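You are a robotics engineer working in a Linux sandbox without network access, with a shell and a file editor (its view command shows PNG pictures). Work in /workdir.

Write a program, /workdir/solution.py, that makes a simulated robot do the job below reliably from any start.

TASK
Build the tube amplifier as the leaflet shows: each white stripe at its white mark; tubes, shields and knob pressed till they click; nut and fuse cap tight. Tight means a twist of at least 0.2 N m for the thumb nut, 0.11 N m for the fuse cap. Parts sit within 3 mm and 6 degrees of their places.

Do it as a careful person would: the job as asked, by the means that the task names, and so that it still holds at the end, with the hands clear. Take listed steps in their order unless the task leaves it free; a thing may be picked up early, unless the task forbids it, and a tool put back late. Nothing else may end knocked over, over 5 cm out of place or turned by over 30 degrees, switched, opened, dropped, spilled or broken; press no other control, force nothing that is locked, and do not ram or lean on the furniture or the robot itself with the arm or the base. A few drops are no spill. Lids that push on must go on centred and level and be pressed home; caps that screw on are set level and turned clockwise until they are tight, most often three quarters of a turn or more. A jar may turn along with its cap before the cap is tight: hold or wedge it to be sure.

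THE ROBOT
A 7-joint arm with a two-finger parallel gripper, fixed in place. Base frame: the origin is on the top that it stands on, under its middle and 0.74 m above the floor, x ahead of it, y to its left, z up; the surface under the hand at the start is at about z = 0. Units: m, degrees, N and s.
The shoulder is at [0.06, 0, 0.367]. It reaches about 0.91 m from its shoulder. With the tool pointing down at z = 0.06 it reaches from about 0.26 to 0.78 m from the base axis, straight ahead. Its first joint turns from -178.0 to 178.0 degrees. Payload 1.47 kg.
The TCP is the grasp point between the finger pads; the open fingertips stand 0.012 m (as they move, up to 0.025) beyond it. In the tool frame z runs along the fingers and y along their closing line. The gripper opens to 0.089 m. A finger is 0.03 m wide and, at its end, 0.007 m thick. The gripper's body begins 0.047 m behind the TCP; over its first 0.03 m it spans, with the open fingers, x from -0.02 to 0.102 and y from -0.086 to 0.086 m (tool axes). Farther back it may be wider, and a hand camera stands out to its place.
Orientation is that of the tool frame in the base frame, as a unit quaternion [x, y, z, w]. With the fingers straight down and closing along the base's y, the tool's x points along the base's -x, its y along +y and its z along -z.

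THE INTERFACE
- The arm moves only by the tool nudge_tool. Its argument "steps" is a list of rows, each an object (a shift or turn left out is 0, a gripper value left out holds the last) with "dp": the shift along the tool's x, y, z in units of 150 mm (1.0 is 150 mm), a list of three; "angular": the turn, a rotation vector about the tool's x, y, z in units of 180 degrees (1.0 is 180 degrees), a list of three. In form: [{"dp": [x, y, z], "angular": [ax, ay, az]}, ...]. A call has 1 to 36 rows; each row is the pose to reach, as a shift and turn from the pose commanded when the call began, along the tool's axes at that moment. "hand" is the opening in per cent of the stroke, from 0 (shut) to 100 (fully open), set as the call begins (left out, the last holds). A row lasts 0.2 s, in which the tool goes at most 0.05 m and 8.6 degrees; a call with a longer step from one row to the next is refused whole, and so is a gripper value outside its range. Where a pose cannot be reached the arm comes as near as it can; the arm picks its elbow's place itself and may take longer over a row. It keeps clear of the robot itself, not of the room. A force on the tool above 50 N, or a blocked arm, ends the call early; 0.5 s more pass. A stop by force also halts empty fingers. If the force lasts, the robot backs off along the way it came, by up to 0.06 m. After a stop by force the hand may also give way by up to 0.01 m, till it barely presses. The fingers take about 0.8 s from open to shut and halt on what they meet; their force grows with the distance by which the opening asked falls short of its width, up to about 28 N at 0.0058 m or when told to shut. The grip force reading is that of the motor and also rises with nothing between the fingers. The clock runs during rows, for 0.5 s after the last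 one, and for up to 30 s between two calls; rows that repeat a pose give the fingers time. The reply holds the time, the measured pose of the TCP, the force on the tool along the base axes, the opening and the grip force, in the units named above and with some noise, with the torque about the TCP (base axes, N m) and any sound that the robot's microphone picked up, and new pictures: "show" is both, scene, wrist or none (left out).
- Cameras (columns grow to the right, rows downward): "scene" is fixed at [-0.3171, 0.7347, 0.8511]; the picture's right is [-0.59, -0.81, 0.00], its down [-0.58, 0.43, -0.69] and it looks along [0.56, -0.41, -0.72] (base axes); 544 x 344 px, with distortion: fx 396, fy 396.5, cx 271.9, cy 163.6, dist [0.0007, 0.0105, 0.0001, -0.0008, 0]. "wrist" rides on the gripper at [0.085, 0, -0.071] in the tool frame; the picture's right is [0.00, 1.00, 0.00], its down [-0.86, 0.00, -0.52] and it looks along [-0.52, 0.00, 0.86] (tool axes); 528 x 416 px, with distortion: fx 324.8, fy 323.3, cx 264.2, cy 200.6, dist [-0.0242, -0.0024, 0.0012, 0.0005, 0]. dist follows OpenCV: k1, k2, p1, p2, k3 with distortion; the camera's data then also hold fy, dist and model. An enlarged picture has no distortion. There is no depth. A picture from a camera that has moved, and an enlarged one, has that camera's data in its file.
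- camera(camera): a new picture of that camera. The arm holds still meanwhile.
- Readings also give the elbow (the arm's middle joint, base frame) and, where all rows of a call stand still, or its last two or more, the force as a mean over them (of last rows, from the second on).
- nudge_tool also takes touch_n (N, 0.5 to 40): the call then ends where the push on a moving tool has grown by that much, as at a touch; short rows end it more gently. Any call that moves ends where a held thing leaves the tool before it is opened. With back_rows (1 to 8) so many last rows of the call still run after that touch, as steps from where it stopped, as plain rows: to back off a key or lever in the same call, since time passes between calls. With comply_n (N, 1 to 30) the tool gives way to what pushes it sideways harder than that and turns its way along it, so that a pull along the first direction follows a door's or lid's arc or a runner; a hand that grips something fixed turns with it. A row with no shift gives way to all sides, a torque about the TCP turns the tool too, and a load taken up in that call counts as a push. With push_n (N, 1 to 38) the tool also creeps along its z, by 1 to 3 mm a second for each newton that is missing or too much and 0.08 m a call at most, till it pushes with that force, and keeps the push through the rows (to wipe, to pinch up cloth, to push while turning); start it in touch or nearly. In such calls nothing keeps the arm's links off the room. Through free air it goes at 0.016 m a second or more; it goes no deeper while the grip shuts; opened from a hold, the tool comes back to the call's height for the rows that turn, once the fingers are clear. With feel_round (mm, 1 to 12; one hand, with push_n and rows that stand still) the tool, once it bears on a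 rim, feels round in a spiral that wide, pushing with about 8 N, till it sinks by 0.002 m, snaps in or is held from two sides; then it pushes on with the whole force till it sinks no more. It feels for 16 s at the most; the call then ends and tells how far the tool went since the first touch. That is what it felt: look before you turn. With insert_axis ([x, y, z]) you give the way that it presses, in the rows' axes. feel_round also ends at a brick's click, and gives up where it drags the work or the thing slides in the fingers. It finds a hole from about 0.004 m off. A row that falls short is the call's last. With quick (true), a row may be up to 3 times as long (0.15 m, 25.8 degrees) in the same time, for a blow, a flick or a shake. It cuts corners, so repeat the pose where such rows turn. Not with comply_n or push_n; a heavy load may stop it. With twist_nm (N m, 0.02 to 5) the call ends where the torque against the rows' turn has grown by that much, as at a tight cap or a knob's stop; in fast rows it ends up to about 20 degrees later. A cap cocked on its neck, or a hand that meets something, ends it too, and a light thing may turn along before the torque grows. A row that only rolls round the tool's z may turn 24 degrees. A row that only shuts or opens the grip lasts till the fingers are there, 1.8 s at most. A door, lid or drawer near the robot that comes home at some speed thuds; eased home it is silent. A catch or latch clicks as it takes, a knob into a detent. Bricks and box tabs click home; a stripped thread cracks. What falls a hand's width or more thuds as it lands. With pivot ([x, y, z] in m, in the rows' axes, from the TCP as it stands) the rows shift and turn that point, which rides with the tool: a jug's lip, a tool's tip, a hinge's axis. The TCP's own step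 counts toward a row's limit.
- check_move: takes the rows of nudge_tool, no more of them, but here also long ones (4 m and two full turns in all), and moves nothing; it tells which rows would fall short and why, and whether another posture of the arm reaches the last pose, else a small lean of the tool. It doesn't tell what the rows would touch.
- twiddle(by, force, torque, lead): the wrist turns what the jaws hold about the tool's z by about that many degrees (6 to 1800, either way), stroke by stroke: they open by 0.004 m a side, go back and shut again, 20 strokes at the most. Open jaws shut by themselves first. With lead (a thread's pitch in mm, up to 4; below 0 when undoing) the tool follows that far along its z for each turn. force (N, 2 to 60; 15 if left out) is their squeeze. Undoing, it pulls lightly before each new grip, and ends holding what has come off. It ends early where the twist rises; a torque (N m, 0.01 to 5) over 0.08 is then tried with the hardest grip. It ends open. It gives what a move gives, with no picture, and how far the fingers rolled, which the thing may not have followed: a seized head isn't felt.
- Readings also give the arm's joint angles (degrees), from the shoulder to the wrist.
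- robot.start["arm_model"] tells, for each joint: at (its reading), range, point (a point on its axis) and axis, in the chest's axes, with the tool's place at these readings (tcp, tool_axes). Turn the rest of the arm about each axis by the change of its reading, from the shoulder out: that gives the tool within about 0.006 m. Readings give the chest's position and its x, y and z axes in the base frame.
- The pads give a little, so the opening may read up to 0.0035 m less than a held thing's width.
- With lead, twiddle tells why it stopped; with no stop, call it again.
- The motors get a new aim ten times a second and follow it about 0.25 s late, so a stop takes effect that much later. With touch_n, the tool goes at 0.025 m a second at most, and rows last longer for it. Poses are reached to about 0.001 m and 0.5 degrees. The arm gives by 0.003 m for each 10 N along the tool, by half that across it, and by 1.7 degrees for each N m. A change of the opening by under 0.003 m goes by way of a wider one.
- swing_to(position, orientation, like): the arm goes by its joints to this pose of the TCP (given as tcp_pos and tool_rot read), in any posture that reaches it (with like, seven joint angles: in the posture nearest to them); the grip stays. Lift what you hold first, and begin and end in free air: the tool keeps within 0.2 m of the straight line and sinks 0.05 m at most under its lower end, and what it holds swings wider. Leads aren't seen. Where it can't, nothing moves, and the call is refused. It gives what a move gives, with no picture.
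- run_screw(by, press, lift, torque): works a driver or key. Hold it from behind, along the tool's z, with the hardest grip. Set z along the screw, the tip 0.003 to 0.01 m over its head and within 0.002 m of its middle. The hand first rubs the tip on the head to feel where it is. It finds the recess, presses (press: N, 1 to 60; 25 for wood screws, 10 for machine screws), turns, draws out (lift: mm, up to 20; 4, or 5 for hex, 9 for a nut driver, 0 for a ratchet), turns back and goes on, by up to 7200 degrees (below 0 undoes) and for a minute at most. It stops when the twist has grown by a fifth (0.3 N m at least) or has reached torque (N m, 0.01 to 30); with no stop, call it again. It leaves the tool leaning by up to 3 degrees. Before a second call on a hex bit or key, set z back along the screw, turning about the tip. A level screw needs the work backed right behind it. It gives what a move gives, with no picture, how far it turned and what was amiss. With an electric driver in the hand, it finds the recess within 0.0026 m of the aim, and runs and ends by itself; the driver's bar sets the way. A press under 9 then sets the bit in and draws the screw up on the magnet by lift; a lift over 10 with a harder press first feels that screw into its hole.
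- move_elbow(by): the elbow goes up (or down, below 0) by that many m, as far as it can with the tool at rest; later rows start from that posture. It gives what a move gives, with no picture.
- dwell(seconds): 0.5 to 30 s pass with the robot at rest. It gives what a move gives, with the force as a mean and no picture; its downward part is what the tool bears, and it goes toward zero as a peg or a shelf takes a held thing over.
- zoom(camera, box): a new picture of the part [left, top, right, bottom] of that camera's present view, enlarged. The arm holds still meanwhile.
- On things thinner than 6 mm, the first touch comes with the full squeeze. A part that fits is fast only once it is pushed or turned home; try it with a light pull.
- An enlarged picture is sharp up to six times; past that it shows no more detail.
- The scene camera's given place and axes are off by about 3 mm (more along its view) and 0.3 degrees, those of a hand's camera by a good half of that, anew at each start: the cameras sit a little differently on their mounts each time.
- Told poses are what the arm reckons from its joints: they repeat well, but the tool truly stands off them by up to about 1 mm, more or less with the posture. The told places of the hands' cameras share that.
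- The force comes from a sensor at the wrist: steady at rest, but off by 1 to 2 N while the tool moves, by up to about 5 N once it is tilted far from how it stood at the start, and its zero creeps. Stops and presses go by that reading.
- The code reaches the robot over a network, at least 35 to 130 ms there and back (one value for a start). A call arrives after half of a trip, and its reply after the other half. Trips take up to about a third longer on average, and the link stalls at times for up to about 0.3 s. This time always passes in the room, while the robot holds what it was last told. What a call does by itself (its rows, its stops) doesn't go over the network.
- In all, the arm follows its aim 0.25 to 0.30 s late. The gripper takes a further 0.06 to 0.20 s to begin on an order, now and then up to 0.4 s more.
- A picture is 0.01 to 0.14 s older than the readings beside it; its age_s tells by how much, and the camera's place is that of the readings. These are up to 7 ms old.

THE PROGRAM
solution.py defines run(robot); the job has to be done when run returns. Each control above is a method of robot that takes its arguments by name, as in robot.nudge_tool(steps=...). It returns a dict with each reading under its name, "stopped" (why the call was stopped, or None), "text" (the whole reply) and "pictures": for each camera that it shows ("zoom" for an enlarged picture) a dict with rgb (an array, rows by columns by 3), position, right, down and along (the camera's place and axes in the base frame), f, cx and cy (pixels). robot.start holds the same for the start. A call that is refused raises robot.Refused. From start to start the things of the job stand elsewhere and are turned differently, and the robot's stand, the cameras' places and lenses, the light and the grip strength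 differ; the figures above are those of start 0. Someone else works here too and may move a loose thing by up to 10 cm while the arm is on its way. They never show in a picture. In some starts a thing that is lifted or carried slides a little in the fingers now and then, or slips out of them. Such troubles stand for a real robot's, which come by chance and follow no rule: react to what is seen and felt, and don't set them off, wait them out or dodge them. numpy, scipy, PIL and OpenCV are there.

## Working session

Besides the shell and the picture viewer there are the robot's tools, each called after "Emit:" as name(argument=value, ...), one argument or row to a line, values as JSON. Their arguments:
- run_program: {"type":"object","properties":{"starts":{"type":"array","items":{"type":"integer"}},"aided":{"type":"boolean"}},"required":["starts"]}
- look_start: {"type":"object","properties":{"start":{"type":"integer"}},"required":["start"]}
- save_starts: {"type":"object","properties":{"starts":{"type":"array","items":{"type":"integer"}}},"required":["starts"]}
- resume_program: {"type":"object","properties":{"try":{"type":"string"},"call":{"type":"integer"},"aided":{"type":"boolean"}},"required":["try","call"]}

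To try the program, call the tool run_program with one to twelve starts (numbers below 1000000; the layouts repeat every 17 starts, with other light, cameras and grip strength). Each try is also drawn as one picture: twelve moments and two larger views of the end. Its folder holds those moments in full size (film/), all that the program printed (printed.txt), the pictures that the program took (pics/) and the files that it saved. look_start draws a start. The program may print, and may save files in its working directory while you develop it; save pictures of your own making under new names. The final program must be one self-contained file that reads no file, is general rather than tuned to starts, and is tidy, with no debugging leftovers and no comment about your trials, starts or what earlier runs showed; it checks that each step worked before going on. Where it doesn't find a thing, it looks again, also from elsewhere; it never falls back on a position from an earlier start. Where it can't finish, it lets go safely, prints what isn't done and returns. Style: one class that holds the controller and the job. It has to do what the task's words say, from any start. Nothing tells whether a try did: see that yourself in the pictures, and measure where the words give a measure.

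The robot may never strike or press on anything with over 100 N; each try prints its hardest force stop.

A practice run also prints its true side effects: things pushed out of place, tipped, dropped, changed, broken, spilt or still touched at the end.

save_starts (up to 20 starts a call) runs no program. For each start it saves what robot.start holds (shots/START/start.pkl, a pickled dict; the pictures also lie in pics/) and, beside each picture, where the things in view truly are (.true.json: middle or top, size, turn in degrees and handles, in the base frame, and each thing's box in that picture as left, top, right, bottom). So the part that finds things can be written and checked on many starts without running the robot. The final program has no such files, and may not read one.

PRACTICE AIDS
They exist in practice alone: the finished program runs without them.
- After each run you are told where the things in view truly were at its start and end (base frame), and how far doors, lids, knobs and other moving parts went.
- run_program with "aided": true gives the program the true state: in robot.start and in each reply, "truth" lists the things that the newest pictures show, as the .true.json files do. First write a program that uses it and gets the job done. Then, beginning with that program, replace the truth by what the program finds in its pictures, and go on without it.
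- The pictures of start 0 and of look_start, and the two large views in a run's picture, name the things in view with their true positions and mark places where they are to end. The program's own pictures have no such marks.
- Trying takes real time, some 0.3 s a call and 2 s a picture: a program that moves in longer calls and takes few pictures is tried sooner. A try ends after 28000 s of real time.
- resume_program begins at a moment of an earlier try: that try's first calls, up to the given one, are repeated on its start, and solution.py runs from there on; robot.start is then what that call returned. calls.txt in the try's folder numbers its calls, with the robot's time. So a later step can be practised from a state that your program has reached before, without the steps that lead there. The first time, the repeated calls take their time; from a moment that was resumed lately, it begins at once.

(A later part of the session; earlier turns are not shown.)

View /workdir/pics/a.png

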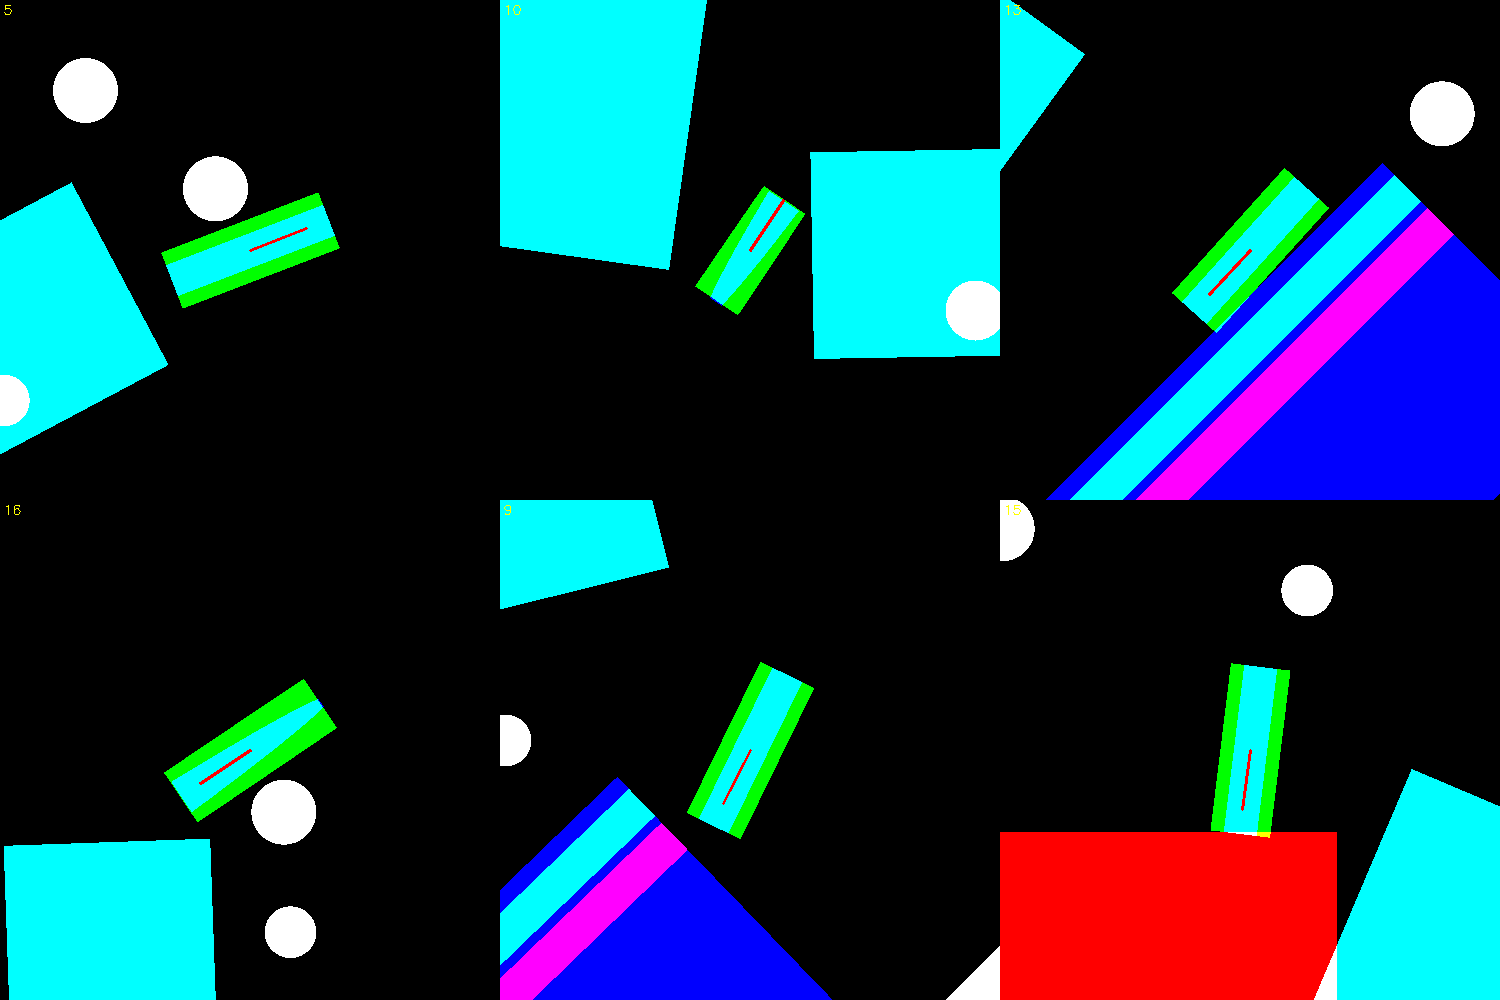

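```bash
cd /workdir && G=0.7 python3 dev/mont.py 014_start21 16,19,22,27,30,34,35,48,52,62,63,77 3 1
```

```text
(no output)
```

View /workdir/pics/a.png

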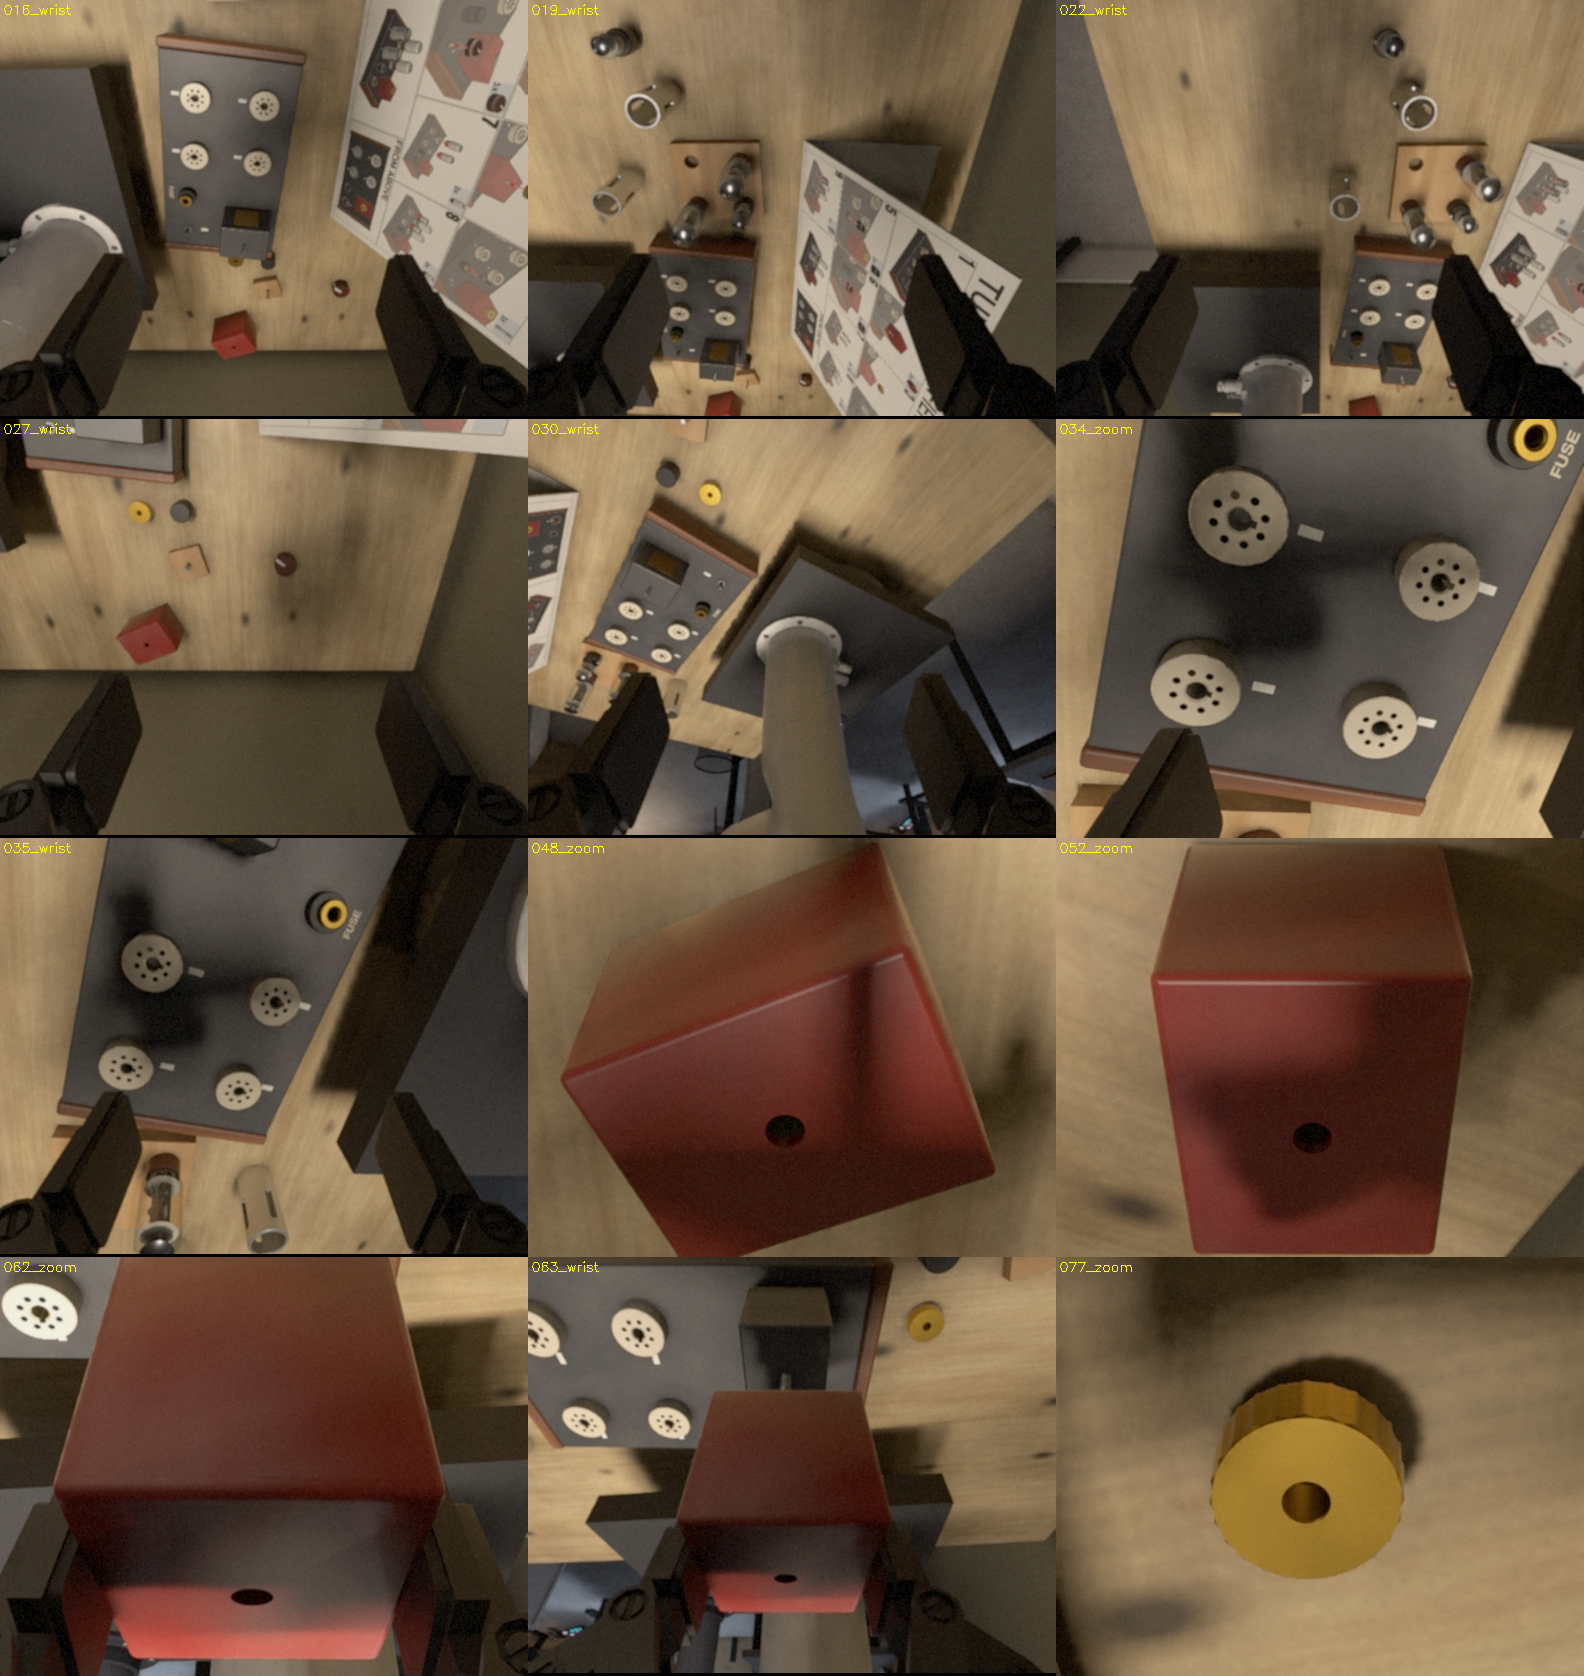

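```bash
cd /workdir && G=0.7 python3 dev/mont.py 014_start21 91,138,142,151,152,168,185,258,271,287,291,332,338,347,348,433,481,490,504,507,516,539,543,553,554 5 0.72
```

```text
(no output)
```

View /workdir/pics/a.png

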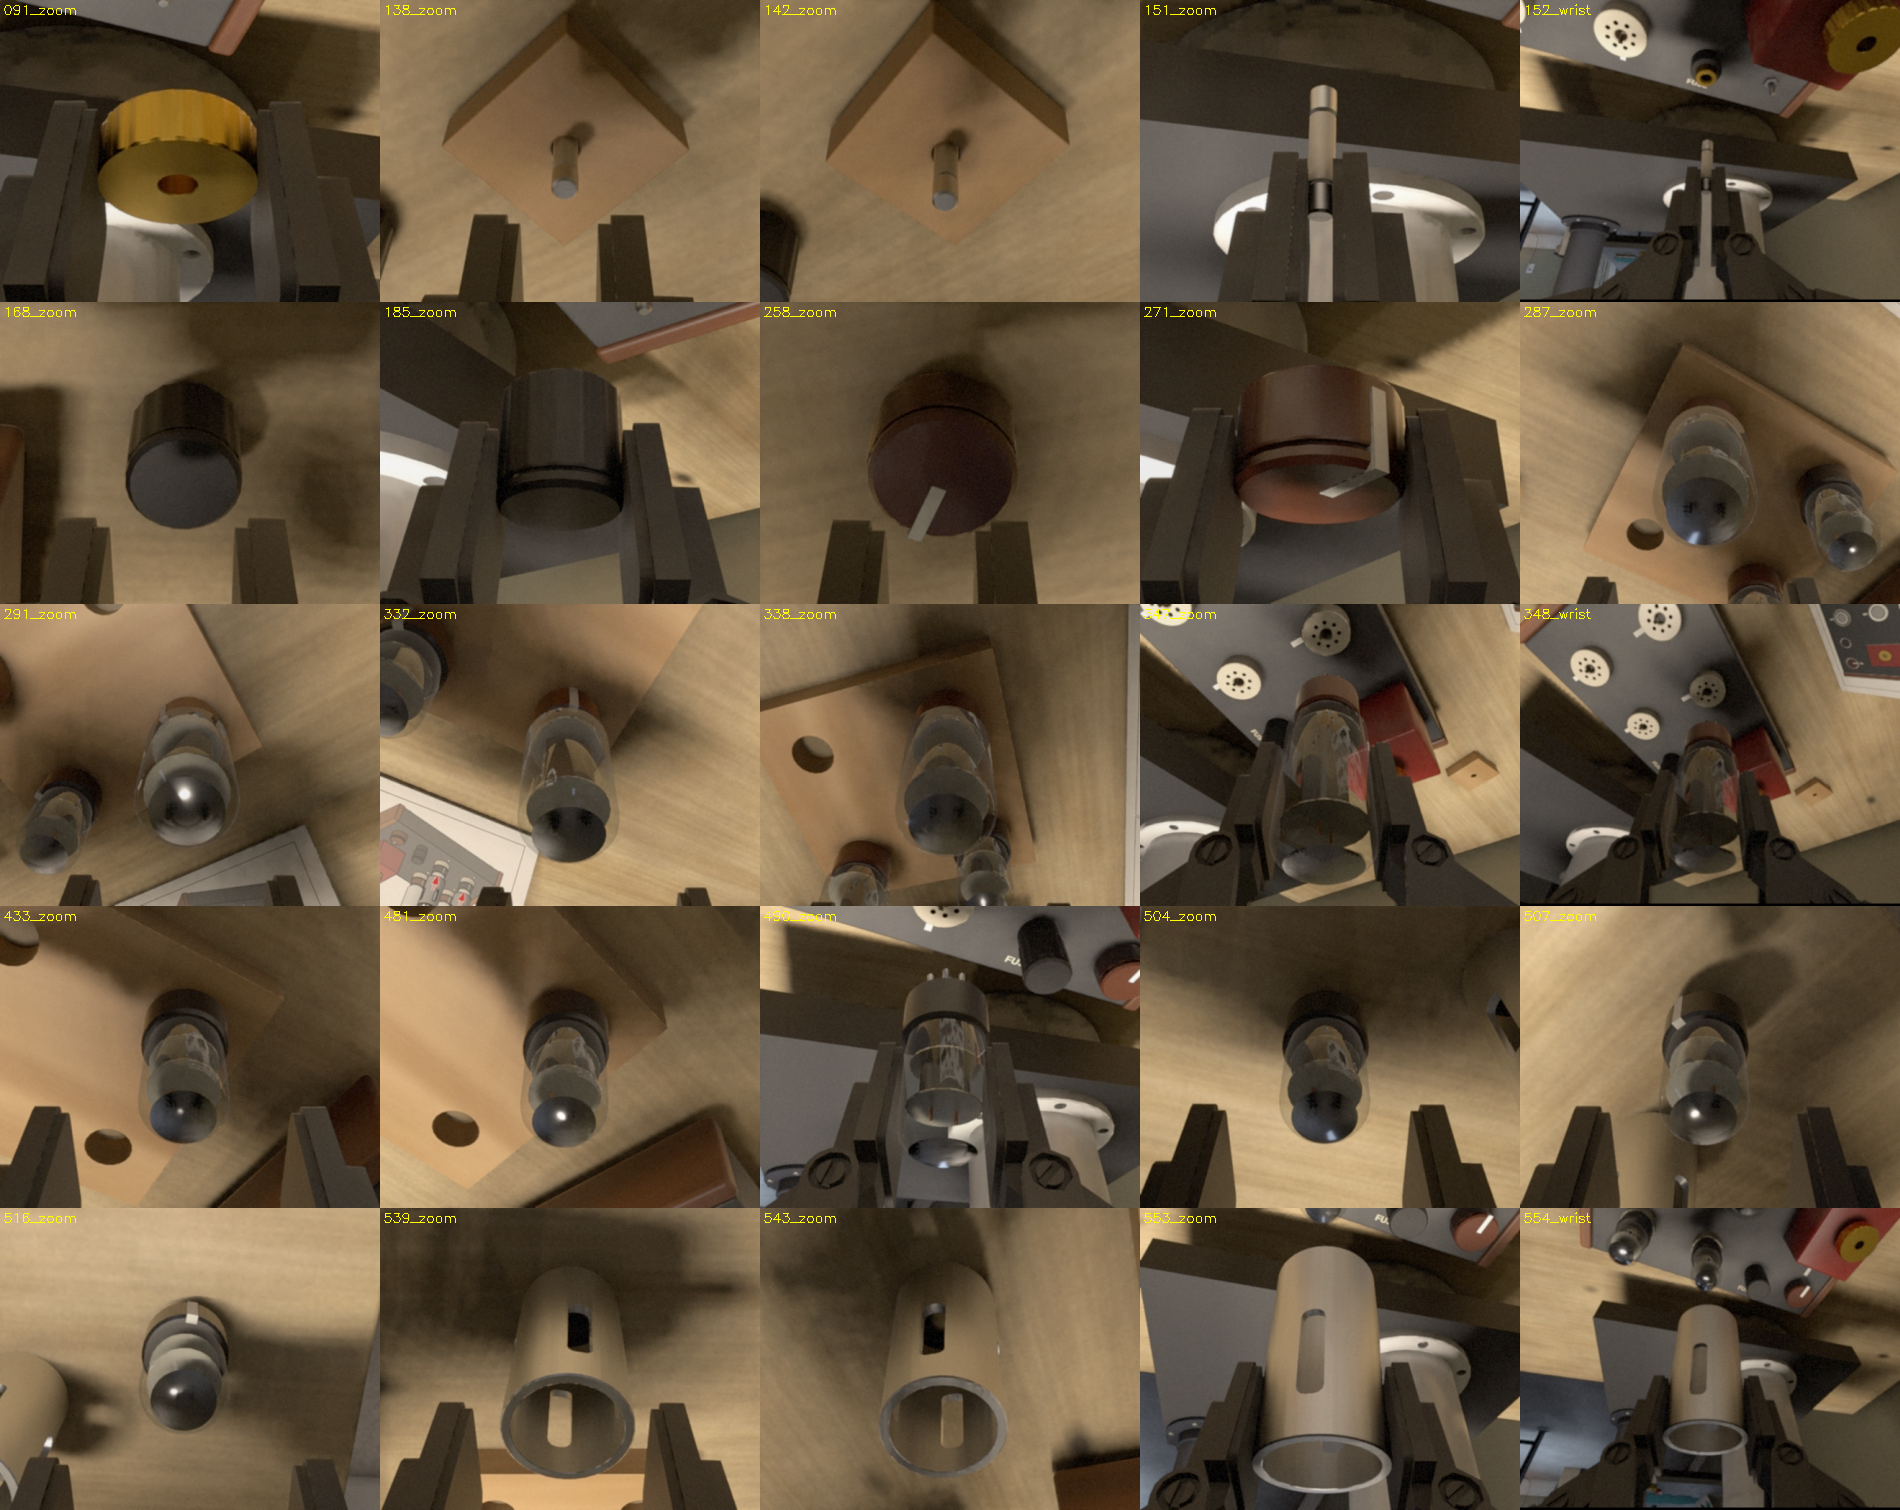

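```bash
cd /workdir && grep -h MOVED runs/014*/log.txt; for r in 007_start3 008_start3; do echo == $r; cut -c1-220 runs/$r/printed.txt | head -40; done; tail -32 runs/008_start3/solution.py | cut -c1-200; grep -rh "another posture" runs/*/printed.txt runs/*/calls.txt | head -3 | cut -c1-500; head -12 runs/014_start21/calls.txt | cut -c1-300
```

```text
== 007_start3
 [ 0.19 -0.19  0.22] [-109.  -11.   48.  144. -168.  -44.  165.] -> [-110.  -12.   48.  145. -167.  -44.  165.] None
 [ 0.25 -0.13  0.22] [ -89.  -11.   48.  144. -168.  -44.  130.] -> [ -90.  -12.   49.  145. -167.  -44.  130.] None
 [0.18 0.2  0.2 ] [ 58. -39.   2. 173.   1.  46.  58.] -> [ 59. -39.   1. 173.   0.  46.  59.] None
0 0.12 z0.125 robot's body
0 0.15 z0.125 robot's body
0 0.16 z0.039 robot's body
0 0.17 z0.020 robot's body
0 0.18 ok
0 0.19 ok
0 0.2 ok
0 0.21 ok
0 0.23 ok
 [0.18 0.2  0.2 ] [ 58. -39.   2. 173.   1.  46. -32.] -> [ 57. -39.   2. 173.   2.  46. -32.] None
90 0.12 z0.125 robot's body
90 0.15 z0.122 robot's body
90 0.16 z0.122 robot's body
90 0.17 z0.115 robot's body
90 0.18 z0.074 robot's body
90 0.19 z0.065 robot's body
90 0.2 z0.059 robot's body
90 0.21 ok
90 0.23 ok
 [ 0.26 -0.    0.2 ] [ -29.  -11.   25.  151. -172.  -39.  170.] -> [ -33.  -12.   28.  151. -171.  -39.  168.] None
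0.13 [0.189 0.001 0.16 ] [ -43.3  -21.8   31.8  167.9 -159.   -32.7  148.7] z0.100 robot's body
0.138 [ 0.199 -0.     0.16 ] [ -44.7  -19.5   33.9  165.8 -159.8  -32.2  150.3] z0.105 robot's body
0.15 [0.21  0.    0.161] [ -49.6  -18.3   39.   163.8 -158.7  -32.5  149.7] z0.107 he shoulder)
0.16 [0.22 0.   0.16] [ -51.5  -15.8   42.1  161.8 -159.9  -31.8  152.2] z0.120 robot's body
0.17 [ 0.23  -0.001  0.16 ] [ -56.4  -15.    45.9  160.3 -158.5  -31.6  150.1] z0.050 he shoulder)
0.18 [0.24  0.001 0.16 ] [ -59.6  -12.4   51.5  157.6 -161.4  -31.7  155.3] z0.049 he shoulder)
== 008_start3
t6.0 p[ 0.2142 -0.1848  0.1002] F[-0.3, 0.2, 0.2] M[-0.02, -0.04, 0.01] o0.0709 ff0.1 q[-53.2  -7.4   3.8 174.5   2.3  13.3   0.7] None {"joints allow a turn about the tool's z of": [190.0, -190.0]}
t8.0 p[ 0.2167 -0.1835  0.1016] F[6.0, 8.0, 5.9] M[-0.15, 0.11, 0.17] o0.0490 ff27.9 q[-52.5  -7.8   3.8 174.7   3.   13.1   0.1] None {'mean force': [5.77, 5.5, 2.99], "joints allow a turn about the tool's z of": [190.0
t9.4 p[ 0.2171 -0.184   0.1013] F[-6.3, 14.9, 13.7] M[0.3, 0.0, 0.41] o0.0490 ff27.9 q[-52.7  -7.2   3.9 173.6   2.9  14.8   0.1] None {"joints allow a turn about the tool's z of": [180.0, -190.0]}
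t10.8 p[ 0.2204 -0.1879  0.0989] F[-12.0, 17.6, 10.4] M[0.33, 0.35, 0.52] o0.0493 ff28.1 q[-53.6  -5.5   4.6 172.7   0.8  13.9   1.8] None {"joints allow a turn about the tool's z of": [180.0, -190.0]}
t12.5 p[ 0.2278 -0.1968  0.0973] F[-0.5, -1.3, 0.4] M[-0.06, 0.39, 0.37] o0.0493 ff27.5 q[-53.8  -3.5   4.5 171.5  -0.4  11.9   1.4] stopped in row 4: the force on the tool passed its limit at 50 N (the readings are from
t13.9 p[ 0.2282 -0.1974  0.0971] F[-10.7, 7.9, 8.5] M[0.22, 0.2, 1.0] o0.0497 ff28.0 q[-53.7  -2.9   4.4 170.2   0.1  13.8   1.8] None {"joints allow a turn about the tool's z of": [170.0, -180.0], 'stops so far': '1, th
t16.3 p[ 0.2283 -0.1975  0.0971] F[-0.2, -0.1, 0.2] M[0.02, -0.03, 0.0] o0.0713 ff0.1 q[-53.7  -2.9   4.4 170.2   0.1  13.8   1.7] None {'mean force': [0.03, -0.28, 0.12], "joints allow a turn about the tool's z of": [18
        q5=np.degrees(np.arctan2(-M[:,0,1],M[:,1,1])); q6=np.degrees(np.arctan2(-M[:,2,0],M[:,2,2]))
        for t in (1,-1):
            q2=t*np.degrees(np.arccos(np.clip(R3[:,2,2],-1,1)))
            q1=np.degrees(np.arctan2(t*R3[:,1,2],t*R3[:,0,2])); q3=np.degrees(np.arctan2(t*R3[:,2,1],-t*R3[:,2,0]))
            out.append(np.stack([q1,q2,q3,q4,q5,np.where(q6<-100,q6+360,q6),q7],1)[np.abs(c)<=1])
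    q=np.vstack(out)
    return q[((q>LIMITS[:,0])&(q<LIMITS[:,1])).all(1)]
def best_q(P,R,now=None):
    q=ik(np.array(P),R); 
    cost=np.abs(q[:,2])+np.abs(q[:,1])*.5+5*np.maximum(q[:,3]-163,0)+3*np.maximum(np.abs(q[:,[4,6]])-160,0).sum(1)+np.abs(q[:,4])*.3
    return q[np.argsort(cost)]
def swing(a,P,R):
    for q in best_q(P,R)[:6]:
        try:
            return a.upd(a.r.swing_to(position=list(map(float,P)),orientation=Rot.from_matrix(R).as_quat().tolist(),like=q.tolist()))
        except a.r.Refused as e: print('refused',q.round())
    raise RuntimeError('no swing')
def hand(a,pc,n=5,**k):
    return a.upd(a.r.nudge_tool(steps=[{}]*n,hand=pc,**k))
def run(robot):
    a=Arm(robot)
    np.set_printoptions(precision=4,suppress=True,linewidth=150)
    a.go([a.p[0],a.p[1],0.34],hand=80)
    ch=[t for t in robot.start['truth'] if 'chassis' in t['name']][0]
    Rc=rot(2,ch['yaw']); C=np.array(ch['centre'])*[1,1,0]; T=C+Rc@[.084,.036,.1]
    R=down(ch['yaw']+90)
    swing(a,T+[0,0,.12],R); a.go(T,R,step=.02); print(a.brief())
    hand(a,0,show='wrist'); print(a.brief())
    for i in range(4):
        a.go(a.p+np.array([.007,-.007,0]),R,step=.003); print(a.brief())
    hand(a,80,show='wrist'); print(a.brief())
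    a.go(a.p+[0,0,.12],show='both')
     would fall short: row 1, 2 (row 1: the arm would meet the robot's body; short by 0.007 m and 0.0 degrees; another posture of the arm reaches the last pose)
     would fall short: row 1, 2 (row 1: the arm would meet the robot's body; short by 0.007 m and 0.0 degrees; another posture of the arm reaches the last pose)
1 1.5 s nudge_tool
2 1.7 s check_move
3 1.8 s check_move
4 2.0 s check_move
5 2.2 s check_move
6 2.3 s check_move
7 2.5 s check_move
8 2.9 s check_move
9 3.2 s check_move
10 3.4 s check_move
11 4.0 s check_move
12 4.1 s check_move
```

```bash
cd /workdir && grep -A100 "===== fuse cap" runs/014_start21/log.txt | cut -c1-200 | sed -n 14,50p
```

```text
152 fit/take 5 {'touch_n': 5} t200 p 317.3 -108.9 37.2 F -0.1 -0.1 -0.8 Mz 0.02 o38.1 q 21 33 -39 142 35 44 -24 
153 fit/take/settle 1  t201 p 317.9 -109.5 38.4 F -0.1 -0.1 -0.4 Mz 0.01 o38.1 q 22 33 -40 142 35 44 -24 
154 fit/take/fingers 1 {'hand': 0.0} t202 p 317.8 -109.5 38.4 F 0.0 -0.2 -0.7 Mz 0.01 o25.3 q 22 33 -40 142 35 44 -24 
155 fit/take 3  t203 p 317.9 -109.7 58.5 F 0.1 -0.1 -0.6 Mz 0.03 o25.3 q 24 29 -43 143 31 46 -21 
156 fit/take 3  t205 p 317.1 -109.3 127.8 F -0.3 0.1 -0.8 Mz 0.01 o25.3 q 36 13 -58 145 15 54 -10 
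157 fit/travel 13  t208 p 207.3 47.1 167.0 F 0.5 -0.1 -1.3 Mz 0.01 o25.3 q 59 -31 -32 170 -27 65 -2 
158 fit/check_grip zoom
grip [{'name': 'fuse cap', 'centre': [0.204, 0.043, 0.141], 'size': [0.026, 0.026, 0.025], 'yaw': -156.0, 'tilt': 0, 'foot_top_z': [0.129, 0.154]}] [0.204  0.0428 0.1411]
159 fit/check_chassis camera
160 fit/insert 2  t209 p 207.4 47.2 120.6 F 0.6 -0.3 -0.8 Mz 0.0 o25.3 q 61 -17 -36 171 -27 49 -2 
161 fit/insert/settle 1  t210 p 207.4 47.4 114.1 F 0.5 -0.1 -0.7 Mz 0.0 o25.3 q 61 -14 -36 172 -27 47 -2 
162 fit/insert/settle 1  t211 p 206.8 48.1 114.1 F 0.6 -0.4 -0.6 Mz -0.02 o25.3 q 61 -14 -36 172 -27 47 -2 
163 fit/insert/settle 1  t212 p 206.3 47.1 113.9 F 0.4 -0.4 -0.9 Mz -0.01 o25.3 q 61 -14 -36 172 -27 47 -2 
164 fit/insert/settle 1  t213 p 207.6 47.4 111.0 F 0.3 -0.1 -0.8 Mz 0.01 o25.3 q 61 -13 -37 172 -27 46 -3 
165 fit/insert/settle 1  t213 p 207.1 48.5 110.8 F 0.4 -0.4 -0.8 Mz -0.01 o25.3 q 61 -13 -36 172 -26 46 -2 
166 fit/insert/settle 1  t214 p 206.4 46.9 110.8 F 0.5 0.0 -1.0 Mz -0.01 o25.3 q 61 -14 -36 172 -27 45 -2 
167 fit/insert 6 {'touch_n': 4} t216 p 206.8 47.3 108.3 F 0.7 0.2 -0.3 Mz -0.01 o25.3 q 61 -13 -36 172 -27 44 -2 ["stopped in row 3: the force on the tool changed by as much as was asked; the commande
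168 fit/screw 1  t216 p 206.7 47.3 108.2 F 0.2 -0.4 3.1 Mz 0.01 o25.3 q 61 -12 -36 172 -27 44 -2 
169 fit/screw 9 {'twist_nm': 0.13} t219 p 208.7 43.6 107.0 F 0.7 6.3 -1.6 Mz 0.01 o25.3 q 48 -13 -45 172 -4 41 20 
170 fit/screw/fingers 1 {'hand': 38.2} t221 p 208.7 43.7 107.0 F 0.0 0.0 -1.0 Mz 0.02 o33.7 q 48 -13 -45 172 -3 41 20 
171 fit/screw 11  t223 p 204.0 46.4 106.5 F 0.7 -0.5 -0.4 Mz -0.01 o33.7 q 61 -15 -31 175 -36 44 -9 
172 fit/screw/fingers 1 {'hand': 0.0} t225 p 204.3 46.1 106.5 F 2.5 -1.3 0.2 Mz 0.03 o25.5 q 60 -15 -31 175 -36 44 -9 
173 fit/screw 1  t225 p 204.3 46.2 106.5 F 2.7 -4.3 4.4 Mz 0.03 o25.5 q 61 -14 -31 175 -36 44 -9 
174 fit/screw 11 {'twist_nm': 0.13} t228 p 205.5 44.0 105.9 F -0.6 3.9 3.2 Mz 0.03 o25.5 q 48 -12 -46 172 -2 42 19 
175 fit/screw/fingers 1 {'hand': 38.2} t230 p 205.4 44.0 105.8 F 0.0 0.2 -0.7 Mz 0.04 o33.7 q 48 -12 -46 172 -2 42 19 
176 fit/screw 11  t233 p 203.5 44.2 104.8 F 0.5 -0.2 -0.7 Mz -0.02 o33.7 q 58 -13 -28 175 -34 43 -10 
177 fit/screw/fingers 1 {'hand': 0.0} t234 p 203.9 44.4 105.0 F 1.0 -0.5 -0.5 Mz -0.01 o25.5 q 58 -13 -28 175 -34 43 -10 
178 fit/screw 1  t235 p 203.9 44.4 105.0 F -0.1 -1.2 3.9 Mz 0.01 o25.5 q 58 -13 -28 175 -34 43 -10 
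179 fit/screw 11 {'twist_nm': 0.13} t237 p 204.0 44.3 104.5 F -2.3 5.1 4.0 Mz 0.06 o25.5 q 47 -11 -44 172 0 41 17 
180 fit/screw/fingers 1 {'hand': 38.2} t239 p 204.0 44.3 104.5 F 0.2 -0.1 -0.9 Mz 0.03 o34.1 q 47 -11 -44 172 0 41 17 
181 fit/screw 11  t242 p 203.8 42.3 103.8 F 0.4 -0.5 -0.6 Mz -0.02 o34.1 q 56 -12 -26 175 -34 42 -11 
182 fit/screw/fingers 1 {'hand': 0.0} t243 p 203.3 42.2 103.7 F -1.2 0.8 0.3 Mz 0.0 o26.0 q 56 -12 -26 175 -34 42 -11 
183 fit/screw 1  t244 p 203.3 42.3 103.7 F -0.8 -1.0 3.1 Mz 0.0 o26.0 q 56 -12 -26 175 -34 42 -11 
184 fit/screw 11 {'twist_nm': 0.13} t247 p 201.8 45.1 103.3 F -3.4 5.3 4.3 Mz 0.08 o26.0 q 46 -11 -43 172 1 41 17 
185 fit/screw/fingers 1 {'hand': 38.2} t249 p 201.7 45.1 103.3 F 0.1 -0.1 -0.9 Mz 0.02 o34.1 q 46 -11 -43 172 1 41 17 
186 fit/screw 11  t252 p 203.3 39.6 102.0 F 0.5 -0.5 -0.5 Mz -0.02 o34.1 q 55 -12 -25 175 -35 42 -10 
187 fit/screw/fingers 1 {'hand': 0.0} t253 p 202.1 39.4 102.0 F -2.3 0.3 0.2 Mz 0.0 o25.5 q 55 -12 -25 175 -34 42 -10 
```

```bash
cd /workdir && for s in 21 31; do grep -E "=====|fit/insert [0-9]+ \{|put_down|^[a-z ]+:" runs/014_start$s/log.txt | sed -E 's/ q( -?[0-9]+){7}//; s/the force on the tool changed by as much as was asked; the commanded pose now lies on the row.s line[^"]*//' | cut -c1-260; done
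```

```text
===== cover [ 0.249 -0.284  0.   ] upright
62 fit/insert 15 {'touch_n': 4} t62 p 282.7 -2.3 156.6 F -0.2 0.4 -1.5 Mz -0.01 o56.1 ["stopped in row 3: "]
63 fit/insert 3 {'push_n': 8, 'feel_round': 3} t69 p 282.9 -0.8 104.5 F -0.5 0.0 0.3 Mz 0.01 o56.1 ['the tool went since the first touch: [-0.0003, 0.0012, -0.0501]', 'stopped in row 3: it sank and bears again, or is held from two sides; the commanded pose is 
===== thumb nut [ 0.258 -0.109  0.   ] upright
89 fit/insert 9 {'touch_n': 4} t93 p 283.9 -1.3 149.4 F 0.0 1.0 -0.5 Mz 0.01 o27.5 ["stopped in row 5: "]
===== fuse [ 0.313 -0.179  0.   ] upright
137 fit/insert 11 {'touch_n': 4} t176 p 209.6 44.8 117.8 F 0.2 -0.2 -0.9 Mz 0.0 o5.9 ["stopped in row 4: "]
138 fit/insert 3 {'push_n': 8, 'feel_round': 3} t185 p 208.8 47.4 98.8 F 0.3 -1.5 -0.2 Mz 0.03 o5.9 ['the tool went since the first touch: [-0.0005, 0.0021, -0.0002]', 'stopped in row 3: it sank and bears again, or is held from two sides; the commanded pose is
===== fuse cap [ 0.313 -0.107  0.   ] upright
167 fit/insert 6 {'touch_n': 4} t216 p 206.8 47.3 108.3 F 0.7 0.2 -0.3 Mz -0.01 o25.3 ["stopped in row 3: "]
===== knob [ 0.447 -0.181  0.   ] upright
245 fit/insert 8 {'touch_n': 4} t352 p 201.9 -11.3 95.8 F -0.5 1.4 -0.7 Mz -0.01 o31.7 ["stopped in row 4: "]
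246 fit/insert 3 {'push_n': 8, 'feel_round': 3} t355 p 201.7 -9.7 85.6 F -0.2 0.5 -0.1 Mz 0.0 o31.7 ['the tool went since the first touch: [0.0, 0.001, -0.0091]', 'heard: snap', 'stopped in row 3: it sank and bears again, or is held from two sides; the command
===== tall tube [0.34  0.37  0.005] upright
318 fit/insert 9 {'touch_n': 4} t402 p 299.6 96.3 144.0 F 0.0 0.4 -0.6 Mz 0.02 o34.8 ["stopped in row 5: "]
319 fit/insert 3 {'push_n': 8, 'feel_round': 3} t404 p 299.7 97.0 133.8 F 0.0 0.1 0.8 Mz 0.02 o35.2 ['the tool went since the first touch: [-0.0003, 0.0009, -0.0008]', 'heard: snap', 'stopped in row 3: it sank and bears again, or is held from two sides; the co
===== tall tube [0.271 0.299 0.005] upright
388 fit/insert 9 {'touch_n': 4} t445 p 307.7 166.9 131.6 F 1.5 4.6 -3.4 Mz 0.03 o35.2 ['heard: snap', "stopped in row 9: "]
===== short tube [0.341 0.3   0.005] upright
456 fit/insert 9 {'touch_n': 4} t486 p 224.8 104.5 128.8 F -0.8 0.8 0.3 Mz 0.01 o27.3 ["stopped in row 5: "]
457 fit/insert 3 {'push_n': 8, 'feel_round': 3} t488 p 224.4 105.5 117.2 F 0.7 0.1 -0.2 Mz 0.02 o27.3 ['the tool went since the first touch: [-0.0006, 0.0007, -0.0107]', 'heard: snap', 'stopped in row 3: it sank and bears again, or is held from two sides; the 
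===== short tube [0.212 0.524 0.   ] upright
490 fit/insert 8 {'touch_n': 4} t526 p 231.8 176.5 117.4 F 0.2 0.6 0.1 Mz 0.02 o27.5 ["stopped in row 8: "]
===== shield [0.169 0.334 0.   ] upright
517 fit/insert 20 {'touch_n': 4} t559 p 224.3 105.4 124.9 F -0.5 4.7 -4.2 Mz -0.07 o39.6 ['heard: snap', "stopped in row 20: "]
===== shield [0.245 0.457 0.   ] upright
542 fit/insert 20 {'touch_n': 4} t591 p 231.5 176.5 136.7 F -0.1 -0.1 -0.3 Mz 0.01 o39.6 ["stopped in row 18: "]
543 fit/insert 3 {'push_n': 8, 'feel_round': 3} t595 p 231.0 177.9 123.7 F 0.2 -0.3 0.9 Mz -0.02 o39.6 ['the tool went since the first touch: [-0.0004, 0.0008, -0.0009]', 'heard: snap', 'stopped in row 3: it sank and bears again, or is held from two sides; the
===== cover [ 0.185 -0.47   0.   ] upright
65 fit/insert 15 {'touch_n': 4} t66 p 290.4 -189.1 156.2 F 0.6 -1.0 -1.0 Mz 0.03 o56.1 ["stopped in row 3: "]
66 fit/insert 3 {'push_n': 8, 'feel_round': 3} t72 p 294.0 -190.4 102.1 F -0.3 -0.1 -0.1 Mz 0.0 o56.1 ['the tool went since the first touch: [0.0021, -0.0001, -0.0506]', 'stopped in row 3: it sank and bears again, or is held from two sides; the commanded pose 
===== thumb nut [ 0.133 -0.201  0.   ] upright
92 fit/insert 8 {'touch_n': 4} t99 p 293.8 -187.9 145.5 F 1.0 -0.1 -0.6 Mz -0.01 o27.6 ["stopped in row 6: "]
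===== fuse [ 0.073 -0.133  0.   ] upright
fuse: there is no way to take it
===== fuse cap [ 0.249 -0.361  0.   ] upright
157 fit/insert 7 {'touch_n': 4} t239 p 258.2 -109.4 107.2 F 0.5 -0.6 -0.3 Mz -0.02 o25.5 ["stopped in row 4: "]
===== knob [ 0.064 -0.41   0.   ] upright
210 fit/insert 9 {'touch_n': 4} t345 p 215.2 -152.4 91.2 F 2.7 -1.2 -0.6 Mz -0.01 o31.5 ["stopped in row 7: "]
211 fit/insert 3 {'push_n': 8, 'feel_round': 3} t347 p 215.6 -152.5 85.4 F 0.7 -1.1 0.5 Mz -0.01 o31.5 ['the tool went since the first touch: [0.0003, -0.0002, -0.0008]', 'heard: snap', 'stopped in row 3: it sank and bears again, or is held from two sides; the
===== tall tube [0.616 0.103 0.005] upright
247 fit/insert 9 {'touch_n': 4} t387 p 360.5 -125.3 131.2 F 4.2 2.3 -3.1 Mz -0.08 o35.1 ['heard: snap', "stopped in row 9: "]
===== tall tube [0.1887 0.1741 0.017 ] lying
265 fit/set_aside/put_down 3  t411 p 239.3 336.9 47.2 F 0.7 3.0 -2.6 Mz -0.22 o35.7 
266 set_aside/put_down/settle 1  t412 p 239.1 336.6 42.9 F 0.6 2.9 -2.4 Mz -0.21 o35.7 
267 set_aside/put_down/settle 1  t413 p 240.4 337.2 42.7 F 0.6 2.8 -2.7 Mz -0.21 o35.7 
268 set_aside/put_down/settle 1  t414 p 239.4 337.8 42.8 F 0.6 2.7 -2.5 Mz -0.2 o35.7 
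269 fit/set_aside/put_down 12 {'touch_n': 2.5} t416 p 239.7 337.2 36.8 F 0.4 3.0 -1.2 Mz -0.21 o35.7 ["stopped in row 9: "]
270 put_down/let_go/fingers 1 {'hand': 53.6} t417 p 239.7 337.1 36.7 F 0.6 2.9 -1.9 Mz -0.21 o48.3 
271 set_aside/put_down/let_go 4  t419 p 239.6 336.4 106.7 F 0.9 2.9 -2.1 Mz -0.24 o48.3 
tall tube: there is no way to take it
===== short tube [0.593 0.037 0.005] upright
481 fit/insert 8 {'touch_n': 4} t485 p 306.0 -70.5 125.0 F 1.4 0.9 -0.5 Mz 0.0 o27.6 ["stopped in row 6: "]
482 fit/insert 3 {'push_n': 8, 'feel_round': 3} t487 p 306.2 -70.7 116.2 F 0.5 0.2 0.8 Mz 0.01 o27.6 ['the tool went since the first touch: [0.0003, 0.0003, -0.0007]', 'heard: snap', 'stopped in row 3: it sank and bears again, or is held from two sides; the co
===== short tube [0.323 0.157 0.   ] upright
529 fit/insert 9 {'touch_n': 4} t526 p 355.6 -18.4 113.2 F 3.6 0.1 -4.8 Mz 0.05 o26.7 ['heard: snap', "stopped in row 9: "]
===== shield [0.611 0.239 0.   ] upright
554 fit/insert 20 {'touch_n': 4} t556 p 302.8 -70.9 156.1 F 0.9 0.3 -0.3 Mz 0.0 o38.4 ["stopped in row 13: "]
555 fit/insert 3 {'push_n': 8, 'feel_round': 3} t561 p 305.1 -70.0 124.1 F 1.7 -0.1 0.3 Mz -0.01 o38.4 ['the tool went since the first touch: [0.0011, 0.0004, -0.0006]', 'heard: snap', 'stopped in row 3: it sank and bears again, or is held from two sides; the 
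===== shield [0.445 0.257 0.   ] upright
577 fit/insert 20 {'touch_n': 4} t592 p 352.9 -18.7 154.4 F 0.7 0.5 0.4 Mz 0.01 o38.7 ["stopped in row 13: "]
578 fit/insert 3 {'push_n': 8, 'feel_round': 3} t596 p 355.4 -18.7 122.4 F 0.8 0.7 -0.3 Mz -0.01 o38.4 ['the tool went since the first touch: [0.0023, -0.0001, -0.0319]', 'heard: snap', 'stopped in row 3: it sank and bears again, or is held from two sides; the
```

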